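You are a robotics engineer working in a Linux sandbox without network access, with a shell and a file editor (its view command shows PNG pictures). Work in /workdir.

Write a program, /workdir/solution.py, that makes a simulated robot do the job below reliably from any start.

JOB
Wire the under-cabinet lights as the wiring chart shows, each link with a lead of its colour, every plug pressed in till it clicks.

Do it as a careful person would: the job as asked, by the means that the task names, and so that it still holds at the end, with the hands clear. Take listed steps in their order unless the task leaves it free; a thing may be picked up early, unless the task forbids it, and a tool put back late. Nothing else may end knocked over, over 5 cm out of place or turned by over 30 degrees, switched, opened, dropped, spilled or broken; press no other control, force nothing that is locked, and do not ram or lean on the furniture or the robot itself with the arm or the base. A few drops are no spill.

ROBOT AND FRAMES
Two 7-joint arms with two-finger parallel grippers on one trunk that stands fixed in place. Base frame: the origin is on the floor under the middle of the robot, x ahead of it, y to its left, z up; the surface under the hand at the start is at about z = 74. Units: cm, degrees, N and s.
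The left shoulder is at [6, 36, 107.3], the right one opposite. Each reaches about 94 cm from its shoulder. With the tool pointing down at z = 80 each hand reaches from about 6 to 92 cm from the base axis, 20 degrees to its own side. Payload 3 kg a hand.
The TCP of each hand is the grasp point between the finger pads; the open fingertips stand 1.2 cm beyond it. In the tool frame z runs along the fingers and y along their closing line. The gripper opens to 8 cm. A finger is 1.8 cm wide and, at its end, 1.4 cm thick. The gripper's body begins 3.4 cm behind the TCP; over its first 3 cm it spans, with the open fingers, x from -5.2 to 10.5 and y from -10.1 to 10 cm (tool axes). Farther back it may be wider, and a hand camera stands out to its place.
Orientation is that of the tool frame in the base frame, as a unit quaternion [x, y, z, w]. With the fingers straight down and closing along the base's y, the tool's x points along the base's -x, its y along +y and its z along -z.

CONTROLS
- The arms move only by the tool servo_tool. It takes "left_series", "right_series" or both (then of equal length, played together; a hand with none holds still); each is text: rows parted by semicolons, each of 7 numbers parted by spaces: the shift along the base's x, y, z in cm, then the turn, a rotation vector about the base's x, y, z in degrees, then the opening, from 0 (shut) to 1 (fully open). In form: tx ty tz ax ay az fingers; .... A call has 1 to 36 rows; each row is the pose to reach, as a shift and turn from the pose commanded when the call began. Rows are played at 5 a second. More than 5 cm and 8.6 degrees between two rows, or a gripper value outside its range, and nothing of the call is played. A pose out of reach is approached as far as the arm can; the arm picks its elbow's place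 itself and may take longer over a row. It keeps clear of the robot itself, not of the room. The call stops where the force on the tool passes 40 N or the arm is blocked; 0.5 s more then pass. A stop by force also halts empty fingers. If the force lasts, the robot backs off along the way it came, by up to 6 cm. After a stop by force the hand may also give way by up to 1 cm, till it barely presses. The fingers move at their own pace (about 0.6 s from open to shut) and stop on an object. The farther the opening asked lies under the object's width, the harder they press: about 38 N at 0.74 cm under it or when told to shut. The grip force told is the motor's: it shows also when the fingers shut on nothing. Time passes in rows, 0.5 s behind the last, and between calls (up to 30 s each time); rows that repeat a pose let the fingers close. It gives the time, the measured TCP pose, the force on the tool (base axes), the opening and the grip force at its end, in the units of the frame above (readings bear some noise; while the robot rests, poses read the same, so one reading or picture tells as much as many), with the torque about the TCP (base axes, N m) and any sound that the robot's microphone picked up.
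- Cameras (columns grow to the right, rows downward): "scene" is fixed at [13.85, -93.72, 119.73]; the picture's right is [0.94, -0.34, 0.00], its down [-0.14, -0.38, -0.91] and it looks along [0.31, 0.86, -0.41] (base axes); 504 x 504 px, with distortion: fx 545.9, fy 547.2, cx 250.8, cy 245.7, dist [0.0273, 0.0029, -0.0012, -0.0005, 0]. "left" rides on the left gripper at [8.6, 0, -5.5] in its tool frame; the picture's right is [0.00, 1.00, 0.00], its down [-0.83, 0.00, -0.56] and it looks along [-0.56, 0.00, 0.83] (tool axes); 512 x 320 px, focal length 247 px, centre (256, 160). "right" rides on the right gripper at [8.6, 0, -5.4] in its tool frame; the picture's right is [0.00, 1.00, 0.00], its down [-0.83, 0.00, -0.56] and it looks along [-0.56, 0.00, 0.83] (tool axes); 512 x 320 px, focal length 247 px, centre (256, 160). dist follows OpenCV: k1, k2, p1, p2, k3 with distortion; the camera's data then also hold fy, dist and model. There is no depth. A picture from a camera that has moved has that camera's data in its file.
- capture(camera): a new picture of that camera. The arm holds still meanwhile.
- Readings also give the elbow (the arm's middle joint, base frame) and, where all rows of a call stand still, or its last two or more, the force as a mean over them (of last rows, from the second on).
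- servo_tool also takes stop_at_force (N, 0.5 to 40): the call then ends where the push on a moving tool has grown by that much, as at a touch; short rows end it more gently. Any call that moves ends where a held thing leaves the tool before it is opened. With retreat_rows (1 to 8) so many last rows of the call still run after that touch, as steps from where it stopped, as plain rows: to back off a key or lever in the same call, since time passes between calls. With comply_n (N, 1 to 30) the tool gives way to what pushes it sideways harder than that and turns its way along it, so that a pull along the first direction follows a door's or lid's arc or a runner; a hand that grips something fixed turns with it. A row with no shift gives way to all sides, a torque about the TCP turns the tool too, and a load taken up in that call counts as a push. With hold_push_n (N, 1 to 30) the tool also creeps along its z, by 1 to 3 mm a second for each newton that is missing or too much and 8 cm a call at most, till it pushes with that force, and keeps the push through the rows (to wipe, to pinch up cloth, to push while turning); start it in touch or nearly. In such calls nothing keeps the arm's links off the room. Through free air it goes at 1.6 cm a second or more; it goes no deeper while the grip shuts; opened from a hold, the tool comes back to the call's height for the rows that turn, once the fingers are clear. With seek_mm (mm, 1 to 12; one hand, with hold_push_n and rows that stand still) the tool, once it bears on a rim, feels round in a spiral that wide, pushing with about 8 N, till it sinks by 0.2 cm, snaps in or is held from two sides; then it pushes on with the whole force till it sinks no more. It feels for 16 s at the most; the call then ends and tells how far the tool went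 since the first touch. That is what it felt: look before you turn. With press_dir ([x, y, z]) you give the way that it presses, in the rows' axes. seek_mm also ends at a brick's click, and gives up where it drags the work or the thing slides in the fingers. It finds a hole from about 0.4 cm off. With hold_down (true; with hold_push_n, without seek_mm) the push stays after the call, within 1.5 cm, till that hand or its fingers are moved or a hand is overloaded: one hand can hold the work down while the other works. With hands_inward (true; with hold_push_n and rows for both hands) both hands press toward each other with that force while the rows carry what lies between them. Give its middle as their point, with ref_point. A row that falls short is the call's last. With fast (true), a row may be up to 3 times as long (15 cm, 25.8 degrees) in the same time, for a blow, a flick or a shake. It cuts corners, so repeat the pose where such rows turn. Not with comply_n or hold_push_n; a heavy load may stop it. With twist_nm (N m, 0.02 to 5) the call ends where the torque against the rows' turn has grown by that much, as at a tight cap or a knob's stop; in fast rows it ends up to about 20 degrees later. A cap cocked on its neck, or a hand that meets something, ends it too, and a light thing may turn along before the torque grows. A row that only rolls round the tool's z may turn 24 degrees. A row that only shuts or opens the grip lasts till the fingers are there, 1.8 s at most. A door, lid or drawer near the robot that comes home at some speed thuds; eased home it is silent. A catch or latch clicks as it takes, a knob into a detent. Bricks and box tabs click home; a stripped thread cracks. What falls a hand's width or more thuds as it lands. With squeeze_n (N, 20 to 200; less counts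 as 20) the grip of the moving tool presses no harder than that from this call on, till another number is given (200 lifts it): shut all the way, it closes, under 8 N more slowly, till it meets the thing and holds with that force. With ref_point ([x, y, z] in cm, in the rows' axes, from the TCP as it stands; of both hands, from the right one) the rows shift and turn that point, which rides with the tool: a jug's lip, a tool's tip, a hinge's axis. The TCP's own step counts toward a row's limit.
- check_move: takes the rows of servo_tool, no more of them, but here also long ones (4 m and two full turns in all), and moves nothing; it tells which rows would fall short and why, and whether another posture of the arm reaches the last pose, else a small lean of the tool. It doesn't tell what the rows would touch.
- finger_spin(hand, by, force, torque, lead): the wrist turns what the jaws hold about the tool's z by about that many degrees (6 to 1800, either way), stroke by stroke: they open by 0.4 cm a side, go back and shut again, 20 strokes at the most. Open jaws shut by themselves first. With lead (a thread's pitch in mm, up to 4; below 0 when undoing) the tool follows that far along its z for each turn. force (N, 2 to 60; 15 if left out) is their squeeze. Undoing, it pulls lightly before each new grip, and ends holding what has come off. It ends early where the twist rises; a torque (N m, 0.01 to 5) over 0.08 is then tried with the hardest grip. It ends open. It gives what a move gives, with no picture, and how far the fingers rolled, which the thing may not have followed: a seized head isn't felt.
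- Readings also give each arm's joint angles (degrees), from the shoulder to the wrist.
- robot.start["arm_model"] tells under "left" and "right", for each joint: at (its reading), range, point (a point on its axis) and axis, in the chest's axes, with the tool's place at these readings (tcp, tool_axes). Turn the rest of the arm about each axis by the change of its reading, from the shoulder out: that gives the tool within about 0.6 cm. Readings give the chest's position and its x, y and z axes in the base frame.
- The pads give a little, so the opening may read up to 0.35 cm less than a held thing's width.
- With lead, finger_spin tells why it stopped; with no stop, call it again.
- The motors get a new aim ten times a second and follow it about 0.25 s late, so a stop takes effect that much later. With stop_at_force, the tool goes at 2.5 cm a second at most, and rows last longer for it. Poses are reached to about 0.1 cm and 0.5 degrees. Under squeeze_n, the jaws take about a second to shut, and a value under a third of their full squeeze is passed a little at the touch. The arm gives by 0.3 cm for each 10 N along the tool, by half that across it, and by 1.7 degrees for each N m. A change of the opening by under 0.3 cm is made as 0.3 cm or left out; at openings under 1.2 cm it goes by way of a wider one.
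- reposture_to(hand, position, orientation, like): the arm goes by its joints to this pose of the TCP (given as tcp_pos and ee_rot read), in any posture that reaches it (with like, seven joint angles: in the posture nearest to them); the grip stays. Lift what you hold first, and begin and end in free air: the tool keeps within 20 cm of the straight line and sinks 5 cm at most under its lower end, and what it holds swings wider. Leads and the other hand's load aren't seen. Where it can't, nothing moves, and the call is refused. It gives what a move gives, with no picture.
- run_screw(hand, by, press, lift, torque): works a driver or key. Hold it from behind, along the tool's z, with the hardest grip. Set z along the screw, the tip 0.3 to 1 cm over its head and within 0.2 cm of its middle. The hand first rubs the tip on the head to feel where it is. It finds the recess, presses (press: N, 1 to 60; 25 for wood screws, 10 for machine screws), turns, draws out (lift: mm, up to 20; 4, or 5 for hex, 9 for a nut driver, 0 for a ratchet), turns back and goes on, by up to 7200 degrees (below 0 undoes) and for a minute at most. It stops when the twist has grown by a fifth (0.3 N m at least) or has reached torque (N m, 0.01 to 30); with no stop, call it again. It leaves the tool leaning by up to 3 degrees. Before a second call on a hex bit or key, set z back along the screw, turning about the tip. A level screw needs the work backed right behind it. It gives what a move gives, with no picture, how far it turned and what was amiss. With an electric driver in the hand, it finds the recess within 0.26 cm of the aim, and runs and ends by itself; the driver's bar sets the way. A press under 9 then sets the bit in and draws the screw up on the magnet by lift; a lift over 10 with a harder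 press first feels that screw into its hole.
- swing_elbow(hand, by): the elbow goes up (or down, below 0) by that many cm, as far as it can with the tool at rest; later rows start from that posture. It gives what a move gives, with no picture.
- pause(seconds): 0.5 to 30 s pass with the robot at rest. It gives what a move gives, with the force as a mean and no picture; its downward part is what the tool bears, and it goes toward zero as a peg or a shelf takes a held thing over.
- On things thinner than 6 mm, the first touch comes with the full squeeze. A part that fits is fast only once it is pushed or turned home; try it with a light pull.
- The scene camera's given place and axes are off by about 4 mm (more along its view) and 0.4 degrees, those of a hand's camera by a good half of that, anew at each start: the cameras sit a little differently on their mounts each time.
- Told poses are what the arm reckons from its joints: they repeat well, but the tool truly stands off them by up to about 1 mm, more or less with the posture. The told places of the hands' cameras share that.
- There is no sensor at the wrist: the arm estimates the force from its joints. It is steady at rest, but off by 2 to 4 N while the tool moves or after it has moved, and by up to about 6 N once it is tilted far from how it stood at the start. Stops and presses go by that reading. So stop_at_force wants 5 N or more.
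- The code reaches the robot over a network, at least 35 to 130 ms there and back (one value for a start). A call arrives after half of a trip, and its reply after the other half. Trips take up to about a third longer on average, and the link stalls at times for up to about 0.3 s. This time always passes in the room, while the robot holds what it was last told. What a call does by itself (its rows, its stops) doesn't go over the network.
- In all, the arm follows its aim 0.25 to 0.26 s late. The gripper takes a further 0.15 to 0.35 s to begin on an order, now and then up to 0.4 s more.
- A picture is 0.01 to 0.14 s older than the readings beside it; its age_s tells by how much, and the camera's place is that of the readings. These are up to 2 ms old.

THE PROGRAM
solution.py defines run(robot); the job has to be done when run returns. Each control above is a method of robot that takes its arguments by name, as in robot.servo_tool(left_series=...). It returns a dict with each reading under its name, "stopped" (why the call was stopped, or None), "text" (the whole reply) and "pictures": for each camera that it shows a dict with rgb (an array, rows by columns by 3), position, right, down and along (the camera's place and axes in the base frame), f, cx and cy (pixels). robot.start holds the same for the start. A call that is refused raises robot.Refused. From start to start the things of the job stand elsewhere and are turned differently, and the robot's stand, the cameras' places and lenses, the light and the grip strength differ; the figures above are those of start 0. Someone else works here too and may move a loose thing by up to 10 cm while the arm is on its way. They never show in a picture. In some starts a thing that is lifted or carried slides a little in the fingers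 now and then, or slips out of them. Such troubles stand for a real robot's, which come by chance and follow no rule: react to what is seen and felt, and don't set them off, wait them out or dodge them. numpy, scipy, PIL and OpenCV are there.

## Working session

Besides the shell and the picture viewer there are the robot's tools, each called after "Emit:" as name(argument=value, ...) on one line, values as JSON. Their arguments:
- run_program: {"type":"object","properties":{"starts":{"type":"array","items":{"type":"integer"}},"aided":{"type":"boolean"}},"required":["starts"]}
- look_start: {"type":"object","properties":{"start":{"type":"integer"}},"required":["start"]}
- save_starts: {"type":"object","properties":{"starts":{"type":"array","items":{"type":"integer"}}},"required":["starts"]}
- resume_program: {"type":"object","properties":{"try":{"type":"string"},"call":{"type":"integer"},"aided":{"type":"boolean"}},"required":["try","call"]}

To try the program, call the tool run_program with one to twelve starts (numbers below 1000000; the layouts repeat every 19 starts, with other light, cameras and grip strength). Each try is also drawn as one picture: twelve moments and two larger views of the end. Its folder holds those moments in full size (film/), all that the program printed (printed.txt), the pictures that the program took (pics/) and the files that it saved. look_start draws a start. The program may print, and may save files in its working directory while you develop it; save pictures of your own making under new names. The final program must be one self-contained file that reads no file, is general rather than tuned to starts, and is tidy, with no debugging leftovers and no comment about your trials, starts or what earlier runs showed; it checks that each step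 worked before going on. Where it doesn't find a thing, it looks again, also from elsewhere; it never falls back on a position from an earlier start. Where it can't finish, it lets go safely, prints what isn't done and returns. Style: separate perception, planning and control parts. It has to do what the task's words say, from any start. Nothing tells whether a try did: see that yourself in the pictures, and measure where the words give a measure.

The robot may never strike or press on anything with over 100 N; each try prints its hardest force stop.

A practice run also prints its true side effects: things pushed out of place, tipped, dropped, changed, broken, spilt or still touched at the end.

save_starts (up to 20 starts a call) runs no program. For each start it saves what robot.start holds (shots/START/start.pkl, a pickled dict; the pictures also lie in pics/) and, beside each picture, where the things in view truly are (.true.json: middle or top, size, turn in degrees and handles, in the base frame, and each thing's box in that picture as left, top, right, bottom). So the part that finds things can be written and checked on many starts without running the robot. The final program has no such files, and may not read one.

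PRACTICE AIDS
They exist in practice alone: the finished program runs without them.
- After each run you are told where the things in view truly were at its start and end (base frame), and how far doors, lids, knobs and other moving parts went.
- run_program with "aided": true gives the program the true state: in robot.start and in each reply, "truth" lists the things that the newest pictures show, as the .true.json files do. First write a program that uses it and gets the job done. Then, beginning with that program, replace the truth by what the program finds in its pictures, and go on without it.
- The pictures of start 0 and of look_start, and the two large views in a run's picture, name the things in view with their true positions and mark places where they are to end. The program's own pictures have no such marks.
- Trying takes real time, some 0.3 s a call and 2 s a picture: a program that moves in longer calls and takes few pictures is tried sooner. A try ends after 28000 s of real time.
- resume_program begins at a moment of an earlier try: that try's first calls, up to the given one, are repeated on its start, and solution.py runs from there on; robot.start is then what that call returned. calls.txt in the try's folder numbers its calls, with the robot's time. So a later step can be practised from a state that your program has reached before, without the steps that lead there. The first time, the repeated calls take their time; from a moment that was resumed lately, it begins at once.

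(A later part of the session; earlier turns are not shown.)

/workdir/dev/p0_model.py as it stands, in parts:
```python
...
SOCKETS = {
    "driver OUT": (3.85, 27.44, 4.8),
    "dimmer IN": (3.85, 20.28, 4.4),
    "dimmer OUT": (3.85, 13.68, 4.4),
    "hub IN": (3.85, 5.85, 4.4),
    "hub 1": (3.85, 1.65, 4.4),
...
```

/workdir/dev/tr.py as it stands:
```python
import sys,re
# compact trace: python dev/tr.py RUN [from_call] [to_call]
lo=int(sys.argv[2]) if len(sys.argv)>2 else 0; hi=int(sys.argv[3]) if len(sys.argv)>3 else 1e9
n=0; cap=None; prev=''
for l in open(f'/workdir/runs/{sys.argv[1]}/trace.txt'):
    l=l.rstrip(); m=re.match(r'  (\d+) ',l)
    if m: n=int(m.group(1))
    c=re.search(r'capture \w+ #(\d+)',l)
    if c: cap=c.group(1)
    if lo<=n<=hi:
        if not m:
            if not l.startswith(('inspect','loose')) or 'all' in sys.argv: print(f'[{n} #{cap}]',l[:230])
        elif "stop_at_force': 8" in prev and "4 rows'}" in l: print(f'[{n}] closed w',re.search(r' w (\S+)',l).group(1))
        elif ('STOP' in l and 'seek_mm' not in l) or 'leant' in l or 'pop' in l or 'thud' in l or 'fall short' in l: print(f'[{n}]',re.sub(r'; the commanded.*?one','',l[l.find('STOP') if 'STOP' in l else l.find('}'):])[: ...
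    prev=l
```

```bash
cd /workdir && sed -n '/^TURN/,$p' runs/015_start53/trace.txt | grep -v "^loose\|^free" | cut -c1-330 | head -75; cat dev/vv.py
```

```text
TURN [-0.79 -0.62  0.  ]
  61 servo_tool {'right_series': '4 rows'} t=124/206 [58.02, 3.43, 105.96] w 7.99 F [-2.1, -1.6, -0.9] q [30, 34, 4, 69, 11, 96, 33] 
  62 reposture_to {'hand': 'right', 'position': [32.0, -62.0, 112.0], 'orientation': [0.4, 0.9, 0.0, 0.0], 'like': [-45.0, -25.0, 0.0, 140.0, 0.0, 60.0, 0.0]} t=127/212 [31.98, -62.05, 112.01] w 7.99 F [0.8, 0.7, 0.3] q [-46, -34, 1, 144, 0, 70, 0] 
  63 reposture_to {'hand': 'left', 'position': [58.0, 10.4, 106.0], 'orientation': [0.4, 0.9, -0.1, 0.3], 'like': [-67.4, -48.6, 79.3, 129.3, 86.3, 61.8, -80.6]} t=130/216 [58.03, 10.43, 106.04] w 7.99 F [0.3, 0.9, -0.2] q [-67, -45, 80, 129, 84, 59, -80] 
  64 check_move {'left_series': '6 rows'} every row is in reach
transfer left 2.05 slant 34 offset 0.93 droll 180 grasp z [ 0.34 -0.44 -0.83] end z [-0.21 -0.52 -0.83] 19 goal y [-0.93  0.37  0.  ]
  65 servo_tool {'left_series': '6 rows'} t=132/219 [58.47, 10.35, 84.8] w 7.99 F [0.8, 0.8, 0.5] q [-87, -54, 112, 128, 113, 51, -101] 
  66 servo_tool {'left_series': '4 rows'} t=133/221 [61.76, 6.31, 82.1] w 2.86 F [0.2, 1.3, 0.0] q [-92, -60, 117, 118, 114, 50, -96] 
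  67 servo_tool {'left_series': '7 rows', 'stop_at_force': 8} t=135/222 [63.38, 4.08, 80.67] w 2.86 F [0.7, 1.0, -0.1] q [-95, -64, 119, 112, 115, 49, -94] 
  68 servo_tool {'left_series': '4 rows'} t=137/226 [63.38, 4.08, 80.68] w 1.22 F [0.4, 0.5, -0.1] q [-95, -64, 119, 112, 115, 49, -94] 
  69 servo_tool {'left_series': '24 rows', 'stop_at_force': 20} t=142/244 [64.22, 4.25, 80.67] w 1.22 F [-4.6, -2.9, 0.3] q [-113, -68, 117, 94, 94, 86, -135] 
  70 servo_tool {'left_series': '4 rows'} t=144/247 [64.22, 4.26, 80.67] w 2.24 F [-0.4, -0.7, 0.4] q [-113, -68, 117, 94, 94, 86, -135] 
  71 servo_tool {'left_series': '5 rows', 'stop_at_force': 12} t=147/250 [66.37, 9.28, 83.5] w 2.24 F [0.5, -0.5, 0.2] q [-117, -66, 115, 93, 90, 90, -137] 
  72 servo_tool {'left_series': '8 rows'} t=150/251 [57.99, 9.28, 105.99] w 2.24 F [1.6, -0.7, 0.5] q [-93, -46, 90, 108, 74, 99, -129] 
===== ('white', 'hub 2', 'range IN') 1
  73 reposture_to {'hand': 'left', 'position': [54.6, 7.6, 106.0], 'orientation': [0.4, 0.9, -0.0, 0.0], 'like': [111.7, 37.0, -93.4, 116.7, 42.7, 68.2, -49.7]} t=156/258 [54.67, 7.57, 105.99] w 2.24 F [0.8, 0.9, 1.0] q [112, 35, -93, 117, 40, 67, -49] 
  74 check_move {'left_series': '7 rows'} every row is in reach
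  75 servo_tool {'left_series': '5 rows'} t=158/261 [54.57, 7.61, 89.5] w 7.99 F [0.4, 0.8, 0.7] q [97, 41, -69, 123, 56, 50, -57] 
  76 capture left #17
  77 servo_tool {'left_series': '7 rows'} t=160/263 [51.54, 3.39, 88.35] w 7.99 F [0.8, 0.7, 0.2] q [110, 52, -73, 126, 65, 46, -4] 
  78 capture left #18
  79 servo_tool {'left_series': '7 rows'} t=163/266 [54.46, -0.48, 89.45] w 7.99 F [-0.2, 0.2, -0.4] q [102, 60, -75, 111, 62, 64, 51] 
  80 capture left #19
  81 servo_tool {'left_series': '8 rows'} t=165/269 [59.05, 3.33, 93.21] w 7.99 F [1.2, -2.1, 0.1] q [71, 53, -61, 84, 49, 95, 2] 
  82 capture left #20
truth white barrel plug [56.1, 1.7, 75.8] yaw -15.0 tilt 42 | err [0.04 0.02 0.27] mine az -86 tilt 43
  83 servo_tool {'left_series': '4 rows'} t=176/295 [58.1, 3.34, 106.01] w 7.99 F [0.2, -1.2, 0.3] q [72, 45, -67, 78, 44, 107, 6] 
  84 reposture_to {'hand': 'left', 'position': [50.7, -0.3, 106.0], 'orientation': [-0.5, 0.8, -0.2, 0.1], 'like': [-48.4, -42.0, 82.2, 129.3, 60.7, 43.3, 63.2]} t=181/303 [50.66, -0.28, 106.0] w 7.99 F [-0.1, 1.4, -0.7] q [-48, -40, 82, 130, 59, 42, 64] 
  85 check_move {'left_series': '11 rows'} every row is in reach
transfer left 2.41 slant 34 offset 0.93 droll 165 grasp z [ 0.37 -0.23 -0.9 ] end z [ 0.55  0.1  -0.83] 45 goal y [ 0.42 -0.91  0.  ]
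  86 servo_tool {'left_series': '6 rows'} t=183/305 [50.68, -0.34, 84.28] w 7.99 F [1.9, 1.2, 0.3] q [-76, -47, 122, 127, 94, 24, 39] 
  87 capture left #21
hover [0.01 0.01 0.05] [ 0.  0. -0.] 0.89 0.99 1.0
truth white barrel plug [56.1, 1.7, 75.8] yaw -15.0 tilt 42 | err [0.05 0.03 0.31] mine az -85 tilt 43
  88 servo_tool {'left_series': '4 rows'} t=186/309 [53.97, 0.96, 79.68] w 2.89 F [1.1, 0.3, -0.4] q [-84, -54, 126, 120, 101, 27, 33] 
  89 servo_tool {'left_series': '7 rows', 'stop_at_force': 8} t=188/314 [55.54, 1.64, 77.11] w 2.89 F [0.9, -0.2, -0.2] q [-87, -59, 128, 117, 105, 28, 30] 
  90 servo_tool {'left_series': '4 rows'} t=189/319 [55.56, 1.65, 77.08] w 1.19 F [1.0, -0.1, -0.3] q [-87, -59, 128, 117, 105, 28, 30] 
  91 servo_tool {'left_series': '21 rows'} t=194/332 [71.07, -1.2, 82.9] w 1.19 F [1.4, 0.7, -0.9] q [-98, -74, 120, 91, 61, 28, 18] 
  92 capture left #22
  93 servo_tool {'left_series': '3 rows', 'hold_push_n': 25, 'seek_mm': 6, 'press_dir': [0, 0, -1]} t=203/357 [70.63, -1.25, 79.75] w 1.19 F [1.1, 0.1, -0.9] q [-96, -82, 120, 91, 61, 20, 23] STOP stopped in row 3 (left hand): it sank and bears again, or is held from two sides; the commanded pose is now the measured one the left
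seek 0.0 [-0.44 -0.05 -3.15] radial 0.44 w 1.19 True False
  94 servo_tool {'left_series': '5 rows', 'hold_push_n': 30, 'press_dir': [0, 0, -1]} t=205/361 [70.58, -1.3, 79.45] w 1.19 F [-7.0, 5.6, 25.5] q [-95, -83, 120, 91, 61, 19, 24] 
rock 0.0 False
  95 servo_tool {'left_series': '10 rows', 'hold_push_n': 25, 'press_dir': [0, 0, -1]} t=208/368 [70.79, -1.33, 79.42] w 1.22 F [-16.6, 6.0, 25.4] q [-99, -78, 121, 88, 60, 28, 20] 
rock 10.0 False
  96 servo_tool {'left_series': '7 rows', 'hold_push_n': 25, 'press_dir': [0, 0, -1]} t=210/375 [70.97, -1.31, 79.52] w 1.22 F [-19.1, 5.2, 24.3] q [-102, -76, 122, 86, 59, 34, 19] 
rock 15.0 False
  97 servo_tool {'left_series': '12 rows', 'hold_push_n': 30, 'press_dir': [0, 0, -1]} t=212/388 [70.72, -1.31, 79.33] w 1.22 F [-3.3, 6.2, 30.3] q [-96, -82, 120, 91, 62, 18, 23] 
rock 0.0 False
  98 servo_tool {'left_series': '6 rows'} t=214/393 [70.27, -1.22, 81.25] w 1.22 F [1.5, 1.6, -1.5] q [-98, -76, 120, 91, 61, 28, 19] 
  99 servo_tool {'left_series': '21 rows'} t=219/406 [55.63, 1.65, 82.65] w 1.22 F [0.6, 1.0, -0.4] q [-84, -52, 124, 121, 96, 28, 34] 
  100 servo_tool {'left_series': '8 rows', 'stop_at_force': 8} t=221/412 [55.51, 1.61, 79.08] w 1.22 F [0.9, 1.1, -0.5] q [-87, -56, 127, 118, 101, 26, 32] 
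  101 servo_tool {'left_series': '4 rows'} t=223/416 [55.51, 1.61, 79.09] w 2.21 F [0.8, 1.1, -0.6] q [-87, -56, 127, 118, 101, 27, 32] 
  102 servo_tool {'left_series': '5 rows', 'stop_at_force': 12} t=226/420 [52.24, 0.18, 83.89] w 2.21 F [0.6, 1.3, -0.9] q [-78, -48, 122, 125, 93, 25, 40] 
  103 servo_tool {'left_series': '7 rows'} t=228/423 [52.25, 0.25, 106.05] w 2.21 F [0.5, 1.8, -0.5] q [-51, -39, 84, 128, 57, 41, 65] 
SETBACK the left hand did not arrive: it fell short
  104 capture scene #23
===== ('white', 'hub 2', 'range IN') 2
  105 reposture_to {'hand': 'left', 'position': [54.9, 7.8, 106.0], 'orientation': [0.5, 0.9, -0.0, 0.0], 'like': [-68.4, -30.1, 89.0, 117.1, 36.3, 64.6, -49.4]} t=232/429 [54.86, 7.74, 106.04] w 2.21 F [0.8, -0.3, -0.4] q [-68, -28, 90, 117, 34, 64, -48] 
  106 check_move {'left_series': '7 rows'} every row is in reach
  107 servo_tool {'left_series': '5 rows'} t=234/431 [54.87, 7.86, 89.47] w 7.96 F [0.1, -0.2, 0.7] q [-88, -36, 116, 124, 49, 46, -57] 
  108 capture left #24
  109 servo_tool {'left_series': '7 rows'} t=236/435 [51.53, 3.75, 88.29] w 7.96 F [0.3, 1.3, 0.1] q [-73, -46, 110, 128, 60, 41, -6] 
  110 capture left #25
  111 servo_tool {'left_series': '7 rows'} t=238/437 [54.32, -0.3, 89.48] w 7.96 F [0.4, 0.5, 1.1] q [-79, -56, 107, 111, 58, 62, 49] 
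  112 capture left #26
  113 servo_tool {'left_series': '8 rows'} t=240/440 [59.07, 3.32, 93.25] w 7.96 F [-0.6, -1.2, 0.5] q [-110, -52, 121, 84, 46, 94, 0] 
  114 capture left #27
  115 servo_tool {'left_series': '4 rows'} t=250/460 [57.92, 3.3, 106.03] w 7.96 F [-0.1, -0.4, 0.2] q [-108, -44, 115, 78, 41, 106, 4] 
  116 reposture_to {'hand': 'left', 'position': [58.0, 9.4, 106.0], 'orientation': [0.4, 0.9, -0.0, 0.0], 'like': [23.8, 4.8, 2.9, 115.1, 1.6, 56.5, -24.8]} t=254/463 [57.97, 9.43, 106.03] w 7.96 F [-0.8, 0.1, -0.4] q [20, 5, 7, 115, 2, 56, -25] 
  117 check_move {'left_series': '7 rows'} every row is in reach
  118 servo_tool {'left_series': '3 rows'} t=256/465 [61.11, 9.42, 95.2] w 7.96 F [-0.4, 0.6, 0.6] q [23, 17, 3, 115, 1, 44, -26] 
  119 capture left #28
  120 servo_tool {'left_series': '7 rows'} t=258/468 [56.72, 3.53, 93.5] w 7.96 F [1.4, 1.6, -0.1] q [38, 16, -5, 122, -8, 34, 40] 
  121 capture left #29
exec(open('/workdir/dev/load.py').read())
L=loadlog(sys.argv[1]); idx=[i for i in eval(sys.argv[2]) if i<len(L)]; sc=float(sys.argv[4]) if len(sys.argv)>4 else 1
ims=[]
for i in idx:
    im=L[i][2]['rgb'][:,:,::-1]
    im=np.ascontiguousarray(im if L[i][1]=='scene' else im[::-1,::-1]); im=cv2.resize(im,None,fx=sc,fy=sc,interpolation=cv2.INTER_AREA if sc<1 else cv2.INTER_CUBIC)
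    cv2.putText(im,f'#{i} {L[i][1][0]} c{L[i][0]}',(4,im.shape[0]-6),0,0.5,(0,255,255),1); ims.append(im)
cv2.imwrite('/workdir/tmp/v.png',mont(ims,int(sys.argv[3]) if len(sys.argv)>3 else 4)); print(len(L))
```

```bash
cd /workdir && python dev/vv.py 015_start53 "[11,12,13,14,15,16,17,18,19,20,21,22]" 4 0.8
```

```text
126
```

View /workdir/tmp/v.png

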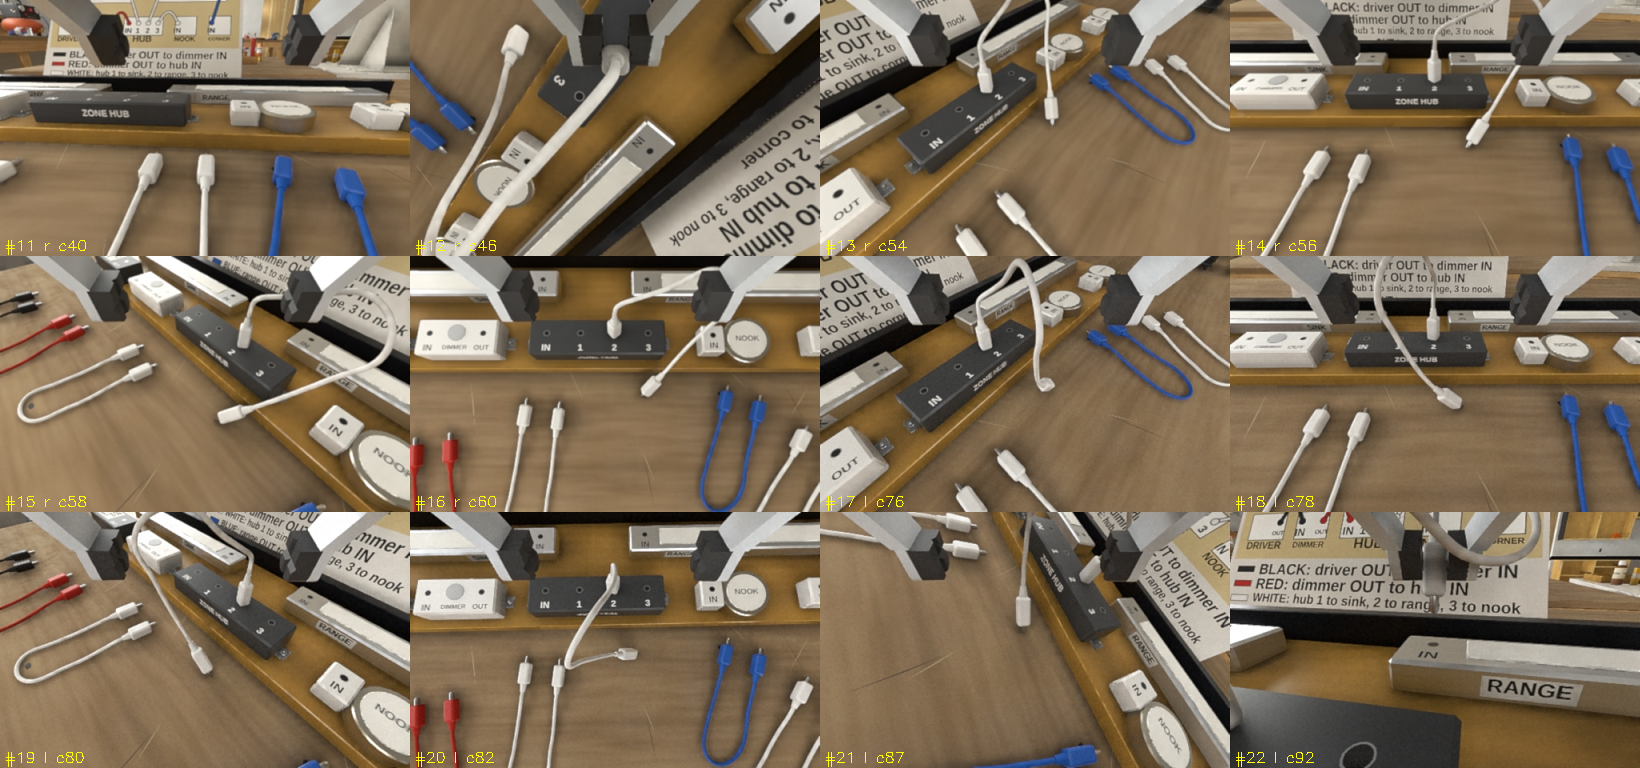

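```bash
cd /workdir && cat > dev/land.py <<'E'
exec(open('/workdir/dev/load.py').read())
rows=[]
for d in sorted(glob.glob(f'/workdir/runs/{sys.argv[1]}_start*')):
    T=open(d+'/trace.txt').read().split('=====')[1:]
    for a,b in zip(T,T[1:]):
        la=re.findall("'(.*?)'",a.split('\n')[0]); lb=re.findall("'(.*?)'",b.split('\n')[0])
        m=re.search(r'transfer (\w+) (\S+) slant (\S+) .*grasp z \[(.*?)\] end z \[(.*?)\].*goal y \[(.*?)\]',a)
        if not m or la!=lb or '\nfree' in a or not re.search(r'(seek|rock).*True\n',a) or '\nfree' not in b: continue
        gy=np.array(m[6].split(),float); F=eval(re.search(r'\nfree (.*)',b)[1]); S=np.array(SOCKETS[la[1]])
        F=[f for f in F if f[1][2]<-.2 and np.linalg.norm(f[0]-S)<14 and f[3]>.68] 
        side=np.sign(gy[1]) or 1; beta=np.degrees(np.arctan2(-gy[0],side*gy[1]))
        n=re.search(r'(TURN|transfer \w+ \S+ slant \S+)',b); res=''.join(l[0].upper() if l.endswith('True') else l[0] for l in b.split('\n') if l.startswith(('seek','rock')))
        ez=np.array(m[5].split(),float)
        s='%s %-10s %s %s sl %3s side %2d hand x %5.2f beta %3.0f -> '%(d[-2:],la[1],m[1][0],m[2],m[3],side,ez[0],beta)
        if F:
            f=F[0]; o=f[0]-S; be=np.degrees(np.arctan2(-o[0],side*o[1])); az=np.degrees(np.arctan2(-f[1][0],side*f[1][1]))
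            s+='r %4.1f beta %3.0f az %4.0f tilt %2.0f'%(np.hypot(*o[:2]),be,az,np.degrees(np.arccos(-f[1][2])))
        rows.append((int(m[3]),beta,s+' | '+(n[1][9:] or 'TURN' if n else '')+' '+res))
for r in sorted(rows): print(r[2])
E
python dev/land.py 015
```

```text
51 hub 3      l 3.67 sl -75 side  1 hand x  0.74 beta  40 -> r  8.0 beta  50 az  130 tilt 52 | left 1.63 slant 42 S
57 hub 3      r 31.96 sl -65 side -1 hand x  0.58 beta -50 -> r  6.3 beta 124 az   50 tilt 51 | left 2.01 slant 50 S
54 corner IN  r 3.12 sl -65 side  1 hand x  0.69 beta  40 -> r  7.8 beta  43 az  124 tilt 49 | right 1.73 slant 50 S
55 hub 1      r 2.67 sl -65 side -1 hand x  0.69 beta  40 -> r  6.6 beta  50 az  121 tilt 43 | right 3.59 slant 34 srrrrrrrrsrrrrr
55 hub 2      r 2.69 sl -65 side -1 hand x  0.69 beta  40 -> r  7.7 beta  42 az  126 tilt 51 | right 3.8 slant 34 S
60 corner IN  r 3.89 sl -65 side -1 hand x  0.69 beta  40 -> r  8.3 beta  49 az  101 tilt 47 | right 1.63 slant 50 sR
51 driver OUT l 3.47 sl -65 side -1 hand x  0.58 beta  50 -> r  8.5 beta  47 az  125 tilt 49 | right 1.29 slant 42 S
53 driver OUT l 3.29 sl -65 side -1 hand x  0.58 beta  50 -> r  8.5 beta  49 az  130 tilt 43 | right 2.69 slant -72 S
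58 hub 1      r 3.6 sl -65 side -1 hand x  0.58 beta  50 -> r  7.9 beta  56 az  134 tilt 49 | right 2.72 slant 34 S
61 hub 3      r 3.77 sl -65 side  1 hand x  0.58 beta  50 -> r 10.0 beta  40 az  113 tilt 52 | left 0.9 slant 50 S
61 driver OUT l 3.92 sl -58 side  1 hand x  0.73 beta  30 -> r  7.1 beta  46 az  136 tilt 39 | left 2.77 slant 34 S
50 hub 2      l 2.54 sl -58 side  1 hand x  0.65 beta  40 -> r  7.7 beta  46 az  131 tilt 52 | left 3.66 slant 34 S
50 hub 3      l 2.55 sl -58 side  1 hand x  0.65 beta  40 -> r  7.9 beta  59 az  131 tilt 57 | left 1.1 slant 50 S
52 driver OUT r 2.66 sl -58 side -1 hand x  0.65 beta  40 -> r  7.9 beta  48 az  126 tilt 48 | right 1.47 slant 42 S
52 hub 2      l 3.33 sl -58 side  1 hand x  0.65 beta  40 -> r  8.8 beta  49 az  118 tilt 52 | left 2.57 slant 34 S
55 hub 3      l 2.54 sl -58 side  1 hand x  0.65 beta  40 -> r  9.4 beta  41 az  122 tilt 51 | left 1.06 slant 50 S
56 hub 3      l 2.54 sl -58 side  1 hand x  0.65 beta  40 -> r  7.3 beta  61 az  136 tilt 54 | left 1.19 slant 50 sR
57 driver OUT r 2.78 sl -58 side -1 hand x  0.65 beta  40 -> r  7.7 beta  43 az  127 tilt 46 | right 1.38 slant 50 S
57 hub 1      r 2.56 sl -58 side -1 hand x  0.65 beta  40 -> r  7.9 beta  48 az  129 tilt 52 | TURN 
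57 hub 2      l 2.55 sl -58 side  1 hand x  0.65 beta  40 -> r  8.4 beta  46 az  124 tilt 51 | left 2.63 slant 34 S
58 hub 2      l 2.54 sl -58 side  1 hand x  0.65 beta  40 -> r  7.8 beta  47 az  129 tilt 52 | left 3.23 slant 34 S
59 dimmer OUT r 3.33 sl -58 side -1 hand x  0.65 beta  40 -> r  8.0 beta  44 az  125 tilt 46 | right 0.77 slant 50 S
59 hub 3      l 2.58 sl -58 side  1 hand x  0.65 beta  40 -> r  7.1 beta  59 az  141 tilt 52 | left 1.55 slant 42 S
60 hub 1      r 2.54 sl -58 side -1 hand x  0.65 beta  40 -> r  7.8 beta  45 az  126 tilt 51 | right 3.45 slant 34 S
60 hub 3      l 2.54 sl -58 side  1 hand x  0.65 beta  40 -> r  8.2 beta  36 az  128 tilt 45 | left 1.34 slant 50 S
61 hub 1      r 2.6 sl -58 side -1 hand x  0.65 beta  40 -> r  8.0 beta  46 az  127 tilt 52 | right 2.93 slant 34 S
51 dimmer OUT l 3.44 sl -58 side -1 hand x  0.55 beta  50 -> r  8.2 beta  47 az  126 tilt 50 | right 1.31 slant 50 S
51 hub 2      l 2.82 sl -58 side  1 hand x  0.55 beta  50 -> r  7.9 beta  52 az  131 tilt 51 | left 2.43 slant 34 S
52 dimmer OUT r 3.1 sl -58 side -1 hand x  0.55 beta  50 -> r  8.3 beta  52 az  130 tilt 52 | right 1.35 slant 50 S
52 hub 1      r 3.17 sl -58 side -1 hand x  0.55 beta  50 -> r  8.3 beta  52 az  129 tilt 52 | right 3.02 slant 34 sssrrrrr
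52 hub 3      l 3.33 sl -58 side  1 hand x  0.55 beta  50 -> r  8.8 beta  55 az  125 tilt 52 | left 0.94 slant 42 S
53 hub 2      r 2.63 sl -58 side -1 hand x  0.55 beta  50 -> r  7.9 beta  52 az  133 tilt 52 | TURN 
54 hub 1      r 2.61 sl -58 side -1 hand x  0.55 beta  50 -> r  8.0 beta  40 az  130 tilt 47 | right 2.39 slant 34 S
54 hub 2      r 2.61 sl -58 side -1 hand x  0.55 beta  50 -> r  8.1 beta  47 az  131 tilt 51 | right 3.03 slant 34 S
54 hub 3      r 2.99 sl -58 side  1 hand x  0.55 beta  50 -> r  8.2 beta  46 az  129 tilt 51 | left 0.86 slant 50 S
57 dimmer OUT r 3.1 sl -58 side -1 hand x  0.55 beta  50 -> r  7.8 beta  54 az  131 tilt 50 | left 1.57 slant 42 S
58 hub 3      l 2.61 sl -58 side  1 hand x  0.55 beta  50 -> r  8.6 beta  50 az  130 tilt 49 | left 1.11 slant 42 S
60 driver OUT l 3.9 sl -58 side -1 hand x  0.55 beta  50 -> r  8.0 beta  49 az  130 tilt 49 | right 3.14 slant -72 S
51 corner IN  l 2.51 sl  40 side -1 hand x  0.49 beta  40 -> r  8.5 beta  51 az  126 tilt 49 | right 1.7 slant 50 S
56 hub 1      l 2.51 sl  40 side -1 hand x  0.49 beta  40 -> r  7.4 beta  48 az  133 tilt 50 | right 2.99 slant 34 S
50 driver OUT r 2.7 sl  40 side  1 hand x  0.41 beta  50 -> r  7.8 beta  51 az  138 tilt 51 | left 3.43 slant -60 S
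54 driver OUT r 1.96 sl  40 side  1 hand x  0.41 beta  50 -> r  8.5 beta  54 az  133 tilt 50 | left 2.33 slant 42 S
58 driver OUT l 2.51 sl  40 side  1 hand x  0.41 beta  50 -> r  8.4 beta  48 az  131 tilt 49 | left 2.72 slant 42 S
59 hub 1      l 2.47 sl  40 side -1 hand x  0.41 beta  50 -> r  7.6 beta  48 az  136 tilt 50 | right 3.1 slant 34 S
50 corner IN  l 2.17 sl  40 side -1 hand x  0.32 beta  60 -> r  8.8 beta  54 az  130 tilt 52 | right 1.83 slant 50 S
52 corner IN  l 2.2 sl  40 side -1 hand x  0.32 beta  60 -> r  8.5 beta  53 az  133 tilt 50 | right 1.98 slant 42 S
53 corner IN  l 2.3 sl  40 side -1 hand x  0.32 beta  60 -> r  9.3 beta  53 az  128 tilt 49 | right 1.76 slant 50 S
53 dimmer OUT r 2.05 sl  40 side  1 hand x  0.32 beta  60 -> r  8.7 beta  56 az  134 tilt 52 | left 1.58 slant 42 S
55 corner IN  l 2.09 sl  40 side -1 hand x  0.32 beta  60 -> r  8.7 beta  51 az  128 tilt 50 | right 1.65 slant 50 S
55 dimmer OUT r 2.63 sl  40 side  1 hand x  0.32 beta  60 -> r  8.1 beta  58 az  140 tilt 51 | right 2.18 slant -72 S
56 dimmer OUT r 2.68 sl  40 side  1 hand x  0.32 beta  60 -> r  8.6 beta  61 az  136 tilt 52 | left 1.5 slant 42 S
58 corner IN  l 2.46 sl  40 side -1 hand x  0.32 beta  60 -> r  8.5 beta  52 az  130 tilt 50 | right 1.85 slant 50 S
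58 dimmer OUT r 3.05 sl  40 side  1 hand x  0.32 beta  60 -> r  8.9 beta  57 az  131 tilt 54 | right 2.18 slant -72 S
59 hub 2      l 2.35 sl  40 side -1 hand x  0.32 beta  60 -> r  9.1 beta  55 az  131 tilt 51 | right 2.69 slant 34 sR
60 dimmer OUT r 2.53 sl  40 side  1 hand x  0.32 beta  60 -> r  9.1 beta  55 az  128 tilt 54 | left 1.87 slant 50 S
60 hub 2      l 2.22 sl  40 side -1 hand x  0.32 beta  60 -> r  8.2 beta  53 az  137 tilt 52 | right 4.72 slant 34 S
61 dimmer OUT r 2.58 sl  40 side  1 hand x  0.32 beta  60 -> r  8.7 beta  57 az  136 tilt 49 | right 0.76 slant 50 S
61 hub 2      l 2.29 sl  40 side -1 hand x  0.32 beta  60 -> r  8.6 beta  58 az  135 tilt 51 | right 2.37 slant 34 srrrrR
50 dimmer OUT l 3.08 sl  40 side  1 hand x -0.22 beta  70 -> r 10.1 beta 104 az   31 tilt 34 | right 0.84 slant 50 sR
50 hub 1      l 2.7 sl  40 side  1 hand x -0.22 beta  70 -> r  9.5 beta 102 az   25 tilt 33 | right 1.94 slant 34 sR
51 hub 1      l 2.81 sl  40 side  1 hand x -0.22 beta  70 -> r  9.7 beta  98 az   21 tilt 37 | right 2.0 slant 34 srrrrR
56 corner IN  r 2.3 sl  40 side  1 hand x  0.22 beta  70 -> r  9.5 beta  59 az  130 tilt 51 | right 1.28 slant 50 S
56 hub 2      r 2.32 sl  40 side  1 hand x  0.22 beta  70 -> r  9.1 beta  53 az  136 tilt 45 | left 1.92 slant 34 S
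61 corner IN  r 2.72 sl  40 side  1 hand x  0.22 beta  70 -> r  9.1 beta  61 az  134 tilt 50 | right 1.28 slant 50 S
56 driver OUT r 3.71 sl  46 side  1 hand x  0.46 beta  50 -> r  8.0 beta  50 az  136 tilt 47 | left 3.61 slant 34 S
57 corner IN  l 2.85 sl  46 side -1 hand x  0.46 beta  50 -> r  8.3 beta  49 az  127 tilt 49 | right 1.9 slant 42 S
55 driver OUT l 2.89 sl  46 side  1 hand x  0.36 beta  60 -> r  8.5 beta  50 az  140 tilt 37 | left 3.29 slant -72 S
59 corner IN  r 3.08 sl  46 side  1 hand x  0.36 beta  60 -> r  7.9 beta  54 az  140 tilt 50 | right 1.46 slant 50 srR
59 driver OUT r 5.37 sl  55 side  1 hand x  0.71 beta  30 -> r  7.6 beta  43 az  130 tilt 39 | right 3.21 slant -72 S
```

```bash
cd /workdir && grep -h "^board" runs/015*/trace.txt | cut -c1-45; python dev/tr.py 015_start55 | grep -v "^.*free\|hover\|truth" | cut -c1-200 | sed -n '1,200p' | grep -B12 -A8 "STOP\|SETBACK" | head -70
```

```text
board [55.07  1.   74.01 -0.03] 25 26 {'left'
board [54.97  0.98 74.09 -0.05] 27 28 {'left'
board [49.91 -9.   74.02 -0.04] 27 28 {'left'
board [60.13  5.94 74.17 -0.08] 26 28 {'left'
board [60.04 -4.03 74.13  0.01] 25 26 {'left'
board [60.11  6.03 74.06 -0.04] 27 28 {'left'
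board [65.02  1.04 74.02 -0.08] 22 23 {'left'
board [50.07 -8.99 74.04  0.03] 25 26 {'left'
board [54.99  6.04 74.1  -0.02] 25 25 {'left'
board [60.07 -4.08 74.12  0.02] 26 27 {'left'
board [64.98  0.89 74.2  -0.06] 21 22 {'left'
board [65.02 -4.07 73.97 -0.29] 22 24 {'left'
[84 #20] rock -10.0 True
[87 #20] ===== ('white', 'hub 1', 'sink IN') 0
[100 #24] transfer right 3.59 slant 34 offset 0.55 droll 135 grasp z [-0.05  0.28 -0.96] end z [ 0.55 -0.1  -0.83] 23 goal y [-0.82 -0.57  0.  ]
[105] closed w 1.69
[108 #26] seek 0.0 [ 0.45  0.45 -1.9 ] radial -0.37 w 1.3 True False
[109 #26] rock -0.0 False
[110 #26] rock -5.0 False
[111 #26] rock -10.0 False
[112 #26] rock -15.0 False
[113 #26] rock 5.0 False
[114 #26] rock 10.0 False
[115 #26] rock 15.0 False
[116] STOP stopped in row 3 (right hand): the force on the tool passed its limit at 84 N (the readings are from after the stop)
[116 #26] rock -0.0 False
[118 #26] seek 0.7 [-1.32  0.32 -3.42] radial 1.35 w 1.3 True False
[119 #26] rock 0.0 False
[120 #26] rock 5.0 False
[121 #26] rock 10.0 False
[122] STOP stopped in row 4 (right hand): the force on the tool passed its limit at 40 N (the readings are from after the stop)
[122 #26] rock 15.0 False
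[123 #26] rock 0.0 False
[127] closed w 2.2
[129 #26] SETBACK the right hand did not arrive: it fell short
[130 #27] ===== ('white', 'hub 1', 'sink IN') 1
[143 #31] transfer right 2.8 slant 34 offset 0.93 droll 90 grasp z [ 0.02  0.44 -0.9 ] end z [ 0.55 -0.1  -0.83] 13 goal y [-0.98  0.17  0.  ]
[148] closed w 1.22
[151 #33] seek 0.0 [-0.11  0.   -2.63] radial 0.12 w 1.22 True True
[154 #33] ===== ('white', 'hub 3', 'nook IN') 0
[171] } left hand would fall short: row 10, 11, 12 (row 10: joint 7 at its end (1 is at the shoulder); short by 0.2 cm and 19.0 degrees; another posture of the arm reaches the 
[173] } left hand would fall short: row 10, 11, 12 (row 10: joint 7 at its end (1 is at the shoulder); short by 0.3 cm and 25.0 degrees; another posture of the arm reaches the 
[175] } left hand would fall short: row 10, 11, 12 (row 10: joint 7 at its end (1 is at the shoulder); short by 0.1 cm and 12.0 degrees; another posture of the arm reaches the 
--
[218 #45] transfer right 2.63 slant 40 offset 0.93 droll 0 grasp z [ 0.71  0.28 -0.64] end z [ 0.32  0.56 -0.77] 51 goal y [-0.87  0.5   0.  ]
[223] closed w 1.22
[227 #47] seek 0.0 [-0.09 -0.12 -2.69] radial 0.15 w 1.22 True True
[230 #47] ===== ('red', 'dimmer OUT', 'hub IN') 0
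[245 #51] transfer right 2.18 slant -72 offset -0.93 droll 15 grasp z [ 0.41  0.1  -0.91] end z [ 0.95  0.   -0.31] 32 goal y [-0.26 -0.97  0.  ]
[250] closed w 1.22
[253 #53] seek 0.0 [-0.22 -0.13 -2.65] radial -0.21 w 1.19 True True
[256 #53] ===== ('black', 'driver OUT', 'dimmer IN') 0
[259 #53] transfer left 2.89 slant 46 offset 0.93 droll 0 grasp z [ 0.67 -0.18 -0.72] end z [ 0.36  0.62 -0.69] 21 goal y [-0.87  0.5   0.  ]
[264] closed w 1.22
[267 #55] seek 0.0 [-0.26 -0.11 -2.4 ] radial 0.22 w 1.22 True False
[268 #55] rock 0.0 True
[270] STOP stopped in row 2 (left hand): the force on the tool changed by as much as was asked; the commanded pose now lies on the row's line, as far along as the tool got
[271 #55] ===== ('black', 'driver OUT', 'dimmer IN') 0
[284 #59] transfer left 3.29 slant -72 offset -0.93 droll 0 grasp z [ 0.53  0.28 -0.8 ] end z [ 0.94  0.17 -0.31] 22 goal y [ 0.17 -0.98  0.  ]
[289] closed w 1.22
[292 #61] seek 0.0 [-0.11  0.04 -2.65] radial -0.1 w 1.22 True True
[295 #61] ===== ('blue', 'corner IN', 'range OUT') 0
[297 #61] transfer left 2.09 slant 40 offset 0.93 droll 180 grasp z [ 0.62  0.45 -0.64] end z [ 0.32 -0.56 -0.77] 51 goal y [-0.87 -0.5   0.  ]
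[302] closed w 1.22
[305 #63] seek 0.0 [-0.23  0.2  -2.83] radial 0.28 w 1.22 True True
```

```bash
cd /workdir && awk '/^  100 /,/^  130 /' runs/015_start55/trace.txt | sed "s/servo_tool //; s/'press_dir': \[0, 0, -1\]//" | cut -c1-300; echo; awk '/hub 1/,/SETBACK/' runs/015_start52/trace.txt | grep -v "^loose" | sed "s/servo_tool //; s/'press_dir': \[0, 0, -1\]//" | cut -c1-300 | tail -36 | head -32
```

```text
  100 check_move {'right_series': '11 rows'} every row is in reach
transfer right 3.59 slant 34 offset 0.55 droll 135 grasp z [-0.05  0.28 -0.96] end z [ 0.55 -0.1  -0.83] 23 goal y [-0.82 -0.57  0.  ]
  101 {'right_series': '6 rows'} t=218/413 [55.2, 1.84, 84.79] w 7.96 F [1.5, 0.7, -0.4] q [42, 29, -6, 115, 34, 33, 21] 
  102 capture right #25
hover [ 0.01 -0.01  0.  ] [ 0. -0. -0.] 0.92 0.88 1.0
truth white barrel plug [58.8, 3.3, 75.8] yaw 121.0 tilt 43 | err [0.14 0.06 0.08] mine az 149 tilt 43
  103 {'right_series': '4 rows'} t=222/419 [57.69, 2.55, 79.44] w 2.88 F [1.1, 2.2, 0.6] q [40, 39, -4, 108, 36, 32, 19] 
  104 {'right_series': '7 rows', 'stop_at_force': 8} t=223/422 [58.96, 3.16, 76.77] w 2.88 F [-0.1, 2.3, 1.8] q [39, 44, -3, 103, 36, 30, 18] 
  105 {'right_series': '4 rows'} t=225/427 [58.92, 3.18, 76.81] w 1.69 F [-1.2, 2.1, 2.2] q [39, 44, -3, 104, 36, 30, 18] 
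  106 {'right_series': '21 rows'} t=230/440 [71.46, 13.1, 82.79] w 1.69 F [1.4, -0.2, -0.9] q [62, 65, -33, 70, 1, 31, 61] 
  107 capture right #26
  108 {'right_series': '3 rows', 'hold_push_n': 25, 'seek_mm': 6, } t=249/505 [71.91, 13.55, 80.89] w 1.3 F [3.6, 3.0, 15.6] q [59, 68, -30, 65, 2, 33, 59]  the right tool went since the first touch: [0.4, 0.5, -0.51]
seek 0.0 [ 0.45  0.45 -1.9 ] radial -0.37 w 1.3 True False
  109 {'right_series': '5 rows', 'hold_push_n': 30, } t=251/511 [71.96, 13.58, 80.83] w 1.3 F [0.4, -2.5, 30.1] q [58, 68, -30, 64, 2, 33, 59] 
rock -0.0 False
  110 {'right_series': '7 rows', 'hold_push_n': 25, } t=253/519 [71.74, 13.6, 80.92] w 1.3 F [5.3, 0.2, 23.7] q [62, 69, -34, 68, 0, 29, 64] 
rock -5.0 False
  111 {'right_series': '7 rows', 'hold_push_n': 25, } t=255/526 [71.46, 13.66, 81.02] w 1.3 F [5.7, -0.9, 26.4] q [67, 70, -40, 71, -2, 25, 69] 
rock -10.0 False
  112 {'right_series': '7 rows', 'hold_push_n': 25, } t=257/535 [71.19, 13.68, 81.1] w 1.3 F [7.1, -0.1, 24.9] q [70, 73, -45, 73, -4, 22, 74] 
rock -15.0 False
  113 {'right_series': '15 rows', 'hold_push_n': 25, } t=260/548 [72.23, 13.52, 80.64] w 1.3 F [2.5, -0.1, 23.7] q [55, 69, -26, 60, 3, 38, 55] 
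rock 5.0 False
  114 {'right_series': '7 rows', 'hold_push_n': 25, } t=262/556 [72.64, 13.46, 80.35] w 1.3 F [4.1, 1.5, 23.9] q [51, 71, -22, 53, 5, 44, 52] 
rock 10.0 False
  115 {'right_series': '7 rows', 'hold_push_n': 25, } t=264/564 [72.98, 13.37, 79.93] w 1.3 F [6.9, 1.8, 22.9] q [47, 75, -19, 43, 7, 52, 49] 
rock 15.0 False
  116 {'right_series': '12 rows', 'hold_push_n': 30, } t=265/569 [72.89, 13.22, 79.26] w 1.3 F [-0.8, -1.7, 3.0] q [48, 74, -20, 47, 6, 49, 50] STOP stopped in row 3 (right hand): the force on the tool passed its limit at 84 N (the readings are from after the stop); the commanded pose is now the mea
rock -0.0 False
  117 {'right_series': '7 rows'} t=267/577 [70.74, 13.29, 82.81] w 1.3 F [-0.4, -0.5, 0.2] q [62, 64, -32, 72, -2, 30, 63] 
  118 {'right_series': '3 rows', 'hold_push_n': 25, 'seek_mm': 6, } t=279/632 [70.14, 13.42, 79.37] w 1.3 F [1.7, 0.1, 1.2] q [60, 66, -29, 71, -2, 28, 61] STOP stopped in row 3 (right hand): it sank and bears again, or is held from two sides; the commanded pose is now the measured one the right too
seek 0.7 [-1.32  0.32 -3.42] radial 1.35 w 1.3 True False
  119 {'right_series': '5 rows', 'hold_push_n': 30, } t=281/639 [70.14, 13.44, 79.36] w 1.3 F [-7.5, -10.6, 29.9] q [60, 67, -30, 71, -2, 28, 61] 
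rock 0.0 False
  120 {'right_series': '7 rows', 'hold_push_n': 25, } t=283/650 [70.31, 13.45, 79.33] w 1.3 F [-9.7, -9.1, 23.9] q [57, 66, -25, 68, 0, 32, 57] 
rock 5.0 False
  121 {'right_series': '7 rows', 'hold_push_n': 25, } t=285/660 [70.53, 13.56, 79.32] w 1.3 F [-11.1, -7.6, 24.4] q [53, 67, -21, 63, 2, 38, 53] 
rock 10.0 False
  122 {'right_series': '7 rows', 'hold_push_n': 25, } t=286/665 [70.69, 13.55, 79.29] w 1.3 F [1.1, -1.8, 0.0] q [51, 68, -19, 60, 4, 42, 51] STOP stopped in row 4 (right hand): the force on the tool passed its limit at 40 N (the readings are from after the stop); the commanded pose is now the measu
rock 15.0 False
  123 {'right_series': '12 rows', 'hold_push_n': 30, } t=289/678 [70.32, 13.62, 79.34] w 1.3 F [4.8, -8.8, 29.2] q [62, 68, -31, 71, -3, 27, 63] 
rock 0.0 False
  124 {'right_series': '6 rows'} t=291/686 [71.71, 13.01, 80.84] w 1.3 F [-2.0, 2.0, 0.8] q [60, 67, -30, 69, -2, 30, 62] 
  125 {'right_series': '21 rows'} t=296/702 [58.96, 3.24, 82.56] w 1.3 F [0.9, 1.6, 0.2] q [36, 37, -2, 106, 30, 34, 24] 
  126 {'right_series': '8 rows', 'stop_at_force': 8} t=298/711 [58.91, 3.17, 78.81] w 1.3 F [1.5, -0.3, 0.4] q [36, 41, 0, 105, 31, 30, 22] 
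  127 {'right_series': '4 rows'} t=299/714 [58.9, 3.16, 78.81] w 2.2 F [1.8, -0.4, 0.1] q [35, 41, 0, 105, 31, 30, 21] 
  128 {'right_series': '5 rows', 'stop_at_force': 12} t=302/718 [56.44, 2.15, 84.16] w 2.2 F [1.9, -0.1, -1.5] q [38, 31, -2, 113, 32, 32, 22] 
  129 {'right_series': '6 rows'} t=304/719 [56.45, 2.1, 106.0] w 2.2 F [3.0, 0.0, 0.8] q [39, 12, -6, 107, 20, 56, 36] 
SETBACK the right hand did not arrive: it fell short
  130 capture scene #27

  315 check_move {'right_series': '11 rows'} every row is in reach
transfer right 1.98 slant 42 offset 0.93 droll 180 grasp z [ 0.08  0.37 -0.93] end z [ 0.23  0.63 -0.74] 17 goal y [ 0.94 -0.34  0.  ]
  316 {'right_series': '6 rows'} t=746/1328 [42.55, -45.27, 84.47] w 7.96 F [-0.2, 0.7, 3.0] q [70, 53, -86, 151, 83, 76, -56] 
  317 capture right #68
hover [ 0. -0. -0.] [ 0.01 -0.01 -0.01] 0.88 0.79 1.0
truth white barrel plug [53.9, -24.3, 79.2] yaw 90.0 tilt 2 | err [ -6.99 -18.93  -3.66] mine az 137 tilt 49
  318 {'right_series': '4 rows'} t=750/1332 [45.28, -44.07, 79.23] w 2.92 F [0.7, 0.9, 1.7] q [63, 56, -74, 146, 92, 73, -57] 
  319 {'right_series': '6 rows', 'stop_at_force': 8} t=751/1334 [46.54, -43.59, 76.65] w 2.92 F [1.2, -0.7, 3.2] q [60, 58, -69, 143, 95, 72, -57] 
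  320 {'right_series': '4 rows'} t=753/1337 [46.51, -43.59, 76.64] w 1.25 F [1.4, -0.1, 2.1] q [60, 57, -69, 143, 95, 71, -57] 
  321 {'right_series': '27 rows'} t=759/1354 [61.45, -42.77, 82.68] w 1.25 F [2.2, 2.1, 1.3] q [39, 51, -62, 120, 93, 82, -144] 
  322 capture right #69
  323 {'right_series': '3 rows', 'hold_push_n': 25, 'seek_mm': 6, } t=765/1368 [61.54, -42.92, 79.82] w 1.25 F [0.2, 3.0, 4.1] q [35, 53, -57, 119, 96, 82, -146] STOP stopped in row 3 (right hand): it sank and bears again, or is held from two sides; the commanded pose is now the measured one the rig
seek 0.0 [ 0.09 -0.15 -2.86] radial 0.11 w 1.25 True True
  324 {'right_series': '4 rows'} t=766/1369 [61.54, -42.92, 79.82] w 2.22 F [1.6, 1.8, 2.1] q [35, 53, -57, 119, 96, 82, -146] 
  325 {'right_series': '5 rows', 'stop_at_force': 12} t=769/1371 [59.62, -48.11, 82.05] w 2.22 F [1.6, 3.0, -0.1] q [31, 52, -61, 119, 91, 86, -148] 
  326 {'right_series': '7 rows'} t=771/1373 [57.94, -48.14, 105.97] w 2.22 F [1.7, 1.2, 0.6] q [55, 33, -93, 120, 71, 94, -131] 
  327 reposture_to {'hand': 'right', 'position': [45.5, -31.6, 106.0], 'orientation': [0.2, 1.0, -0.0, 0.1], 'like': [120.1, 68.4, -119.7, 150.3, 56.6, 70.9, -9.8]} t=775/1376 [45.47, -31.64, 106.01] w 2.22 F [0.4, 0.8, 0.3] q [120, 68, -120, 150, 57, 71, -10] 
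  328 check_move {'right_series': '4 rows'} every row is in reach
  329 {'right_series': '4 rows'} t=777/1377 [45.39, -31.6, 93.88] w 8.0 F [0.3, 2.7, -0.3] q [118, 64, -100, 157, 74, 56, -14] 
  330 capture right #70
  331 {'right_series': '7 rows'} t=779/1380 [47.45, -32.47, 95.23] w 8.0 F [0.5, 0.8, 1.4] q [110, 50, -104, 150, 63, 60, -65] 
  332 capture right #71
  333 {'right_series': '7 rows'} t=781/1382 [44.2, -8.09, 93.03] w 8.0 F [0.4, 0.1, 0.9] q [133, 72, -91, 142, 72, 59, 16] 
  334 capture right #72
  335 {'right_series': '4 rows'} t=783/1384 [44.18, -8.04, 106.03] w 8.0 F [0.0, 0.1, -1.2] q [135, 70, -109, 136, 57, 72, 18] 
  336 reposture_to {'hand': 'right', 'position': [45.5, 13.6, 106.0], 'orientation': [-0.2, 1.0, 0.0, 0.1], 'like': [-56.2, -57.5, 87.6, 107.5, 60.0, 68.8, -7.8]} t=791/1389 [45.46, 13.58, 106.03] w 8.0 F [-0.6, 1.8, 0.8] q [-56, -55, 89, 108, 58, 67, -7] 
  337 check_move {'right_series': '4 rows'} every row is in reach
  338 {'right_series': '4 rows'} t=793/1390 [45.53, 13.56, 93.77] w 8.0 F [0.9, 1.3, 1.7] q [-60, -60, 101, 112, 68, 56, -11] 
  339 capture right #73
  340 {'right_series': '7 rows'} t=795/1392 [47.46, 14.48, 95.31] w 8.0 F [0.9, -1.0, -0.8] q [-68, -66, 98, 99, 63, 75, 43] 
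  341 capture right #74
  342 {'right_series': '7 rows'} t=797/1394 [44.07, -9.88, 93.06] w 8.0 F [1.7, 1.0, 3.4] q [-45, -54, 88, 148, 79, 46, -35] 
```

```bash
cd /workdir && python dev/st.py 015 "teth and link[2] in ('sink IN','range IN')"
```

```text
T 50 64 hub 2 l 3.7 sl 34 0.93 dr 165 t50/51 w 1.24 tilt 1 dx 0.47 dz -0.56 S
T 50 102 hub 1 r 1.9 sl 34 0.93 dr 165 t32/32 w 1.24 tilt 8 dx -0.14 dz -0.14 SR
T 51 66 hub 2 l 2.4 sl 34 0.93 dr 180 t51/51 w 1.26 tilt 3 dx -0.24 dz -0.22 S
T 51 108 hub 1 r 2.0 sl 34 0.93 dr 165 t39/38 w 1.23 tilt 9 dx -0.40 dz -0.21 SrrrrR
T 52 58 hub 2 l 2.6 sl 34 0.93 dr 165 t51/52 w 1.68 tilt 1 dx -0.07 dz -0.26 S
T 52 99 hub 1 r 3.0 sl 34 0.93 dr 90 t51/52 w 1.25 tilt 4 dx 0.19 dz -0.23 ssSrrrrr the plug does not go home
T 52 136 hub 1 l 2.9 sl 34 0.93 dr 105 t25/27 w 1.25 tilt 1 dx 0.12 dz -0.01 S
T 53 65 hub 2 l 2.0 sl 34 0.93 dr 180  w 1.22 tilt None  
T 53 86 hub 2 l 2.4 sl 34 0.93 dr 165 t42/43 w 1.19 tilt 14 dx -0.63 dz -0.20 Srrrr the left hand did not arrive: it
T 53 130 hub 2 r 2.7 sl 34 0.93 dr 0  w 1.22 tilt None  
T 53 151 hub 2 r 2.4 sl 34 0.93 dr 0  w 1.7 tilt None  
T 53 173 hub 2 l 3.3 sl 34 0.55 dr 135  w 1.29 tilt None  
T 53 206 hub 2 r 2.6 sl 34 0.93 dr 0  w 1.73 tilt None  
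T 53 376 hub 2 r 4.5 sl 34 0.93 dr 0  w 1.73 tilt None  
T 53 397 hub 2 r 2.9 sl 34 0.93 dr 0  w 1.7 tilt None  
T 53 431 hub 2 r 3.8 sl 34 0.93 dr 0  w 1.7 tilt None  
T 53 463 hub 2 r 3.1 sl 34 0.93 dr 0  w 1.67 tilt None  
T 53 495 hub 2 r 3.2 sl 34 0.93 dr 0  w 1.7 tilt None  
T 53 529 hub 2 r 3.5 sl 34 0.93 dr 0  w 1.67 tilt -1  
T 54 65 hub 2 r 3.0 sl 34 0.93 dr 90 t51/51 w 1.22 tilt 8 dx -0.29 dz 0.10 S
T 54 103 hub 1 r 2.4 sl 34 0.93 dr 180 t47/47 w 1.22 tilt 1 dx 0.31 dz -0.45 S
T 55 60 hub 2 r 3.8 sl 34 0.93 dr 105 t50/50 w 1.22 tilt 7 dx 0.18 dz -0.38 S
T 55 101 hub 1 r 3.6 sl 34 0.55 dr 135 t43/43 w 1.69 tilt 5 dx 0.51 dz -0.59 SrrrrrrrrSrrrrr the right hand did not arrive: i
T 55 144 hub 1 r 2.8 sl 34 0.93 dr 90 t43/44 w 1.22 tilt 1 dx 0.05 dz -0.17 S
T 56 65 hub 2 l 1.9 sl 34 0.93 dr 165 t46/45 w 1.2 tilt 10 dx -0.26 dz -0.17 S
T 56 110 hub 1 r 3.0 sl 34 0.93 dr 105 t50/51 w 1.23 tilt 1 dx 0.34 dz -0.48 S
T 57 60 hub 2 l 2.6 sl 34 0.93 dr 165 t50/51 w 1.25 tilt 0 dx 0.39 dz -0.49 S
T 57 106 hub 1 l 3.1 sl 34 0.55 dr 135  w 1.73 tilt None  
T 57 127 hub 1 l 2.3 sl 34 0.93 dr 105 t34/33 w 1.23 tilt 10 dx -0.32 dz -0.12 Srrrrr the left hand did not arrive: it
T 57 160 hub 1 l 3.2 sl 34 0.93 dr 75 t20/20 w 1.25 tilt 1 dx -0.12 dz -0.25 S
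T 58 62 hub 2 l 3.2 sl 34 0.93 dr 180 t50/51 w 1.22 tilt 1 dx 0.20 dz -0.44 S
T 58 101 hub 1 r 2.7 sl 34 0.93 dr 105 t47/48 w 1.22 tilt 6 dx -0.11 dz -0.17 S
T 59 59 hub 2 r 2.7 sl 34 0.93 dr 180 t51/50 w 1.24 tilt 9 dx -0.29 dz -0.08 SR
T 59 102 hub 1 r 3.1 sl 34 0.93 dr 90 t50/50 w 1.24 tilt 5 dx 0.40 dz -0.44 S
T 60 60 hub 2 r 4.7 sl 34 0.93 dr 105 t51/51 w 1.19 tilt 8 dx -0.46 dz -0.06 S
T 60 100 hub 1 r 3.5 sl 34 0.93 dr 90 t50/52 w 1.22 tilt 0 dx 0.60 dz -0.55 S
T 61 63 hub 2 r 2.4 sl 34 0.93 dr 180 t51/51 w 1.22 tilt 9 dx -0.29 dz 0.05 SrrrrR
T 61 111 hub 1 r 2.9 sl 34 0.93 dr 90 t51/51 w 1.25 tilt 1 dx 0.34 dz -0.40 S
```

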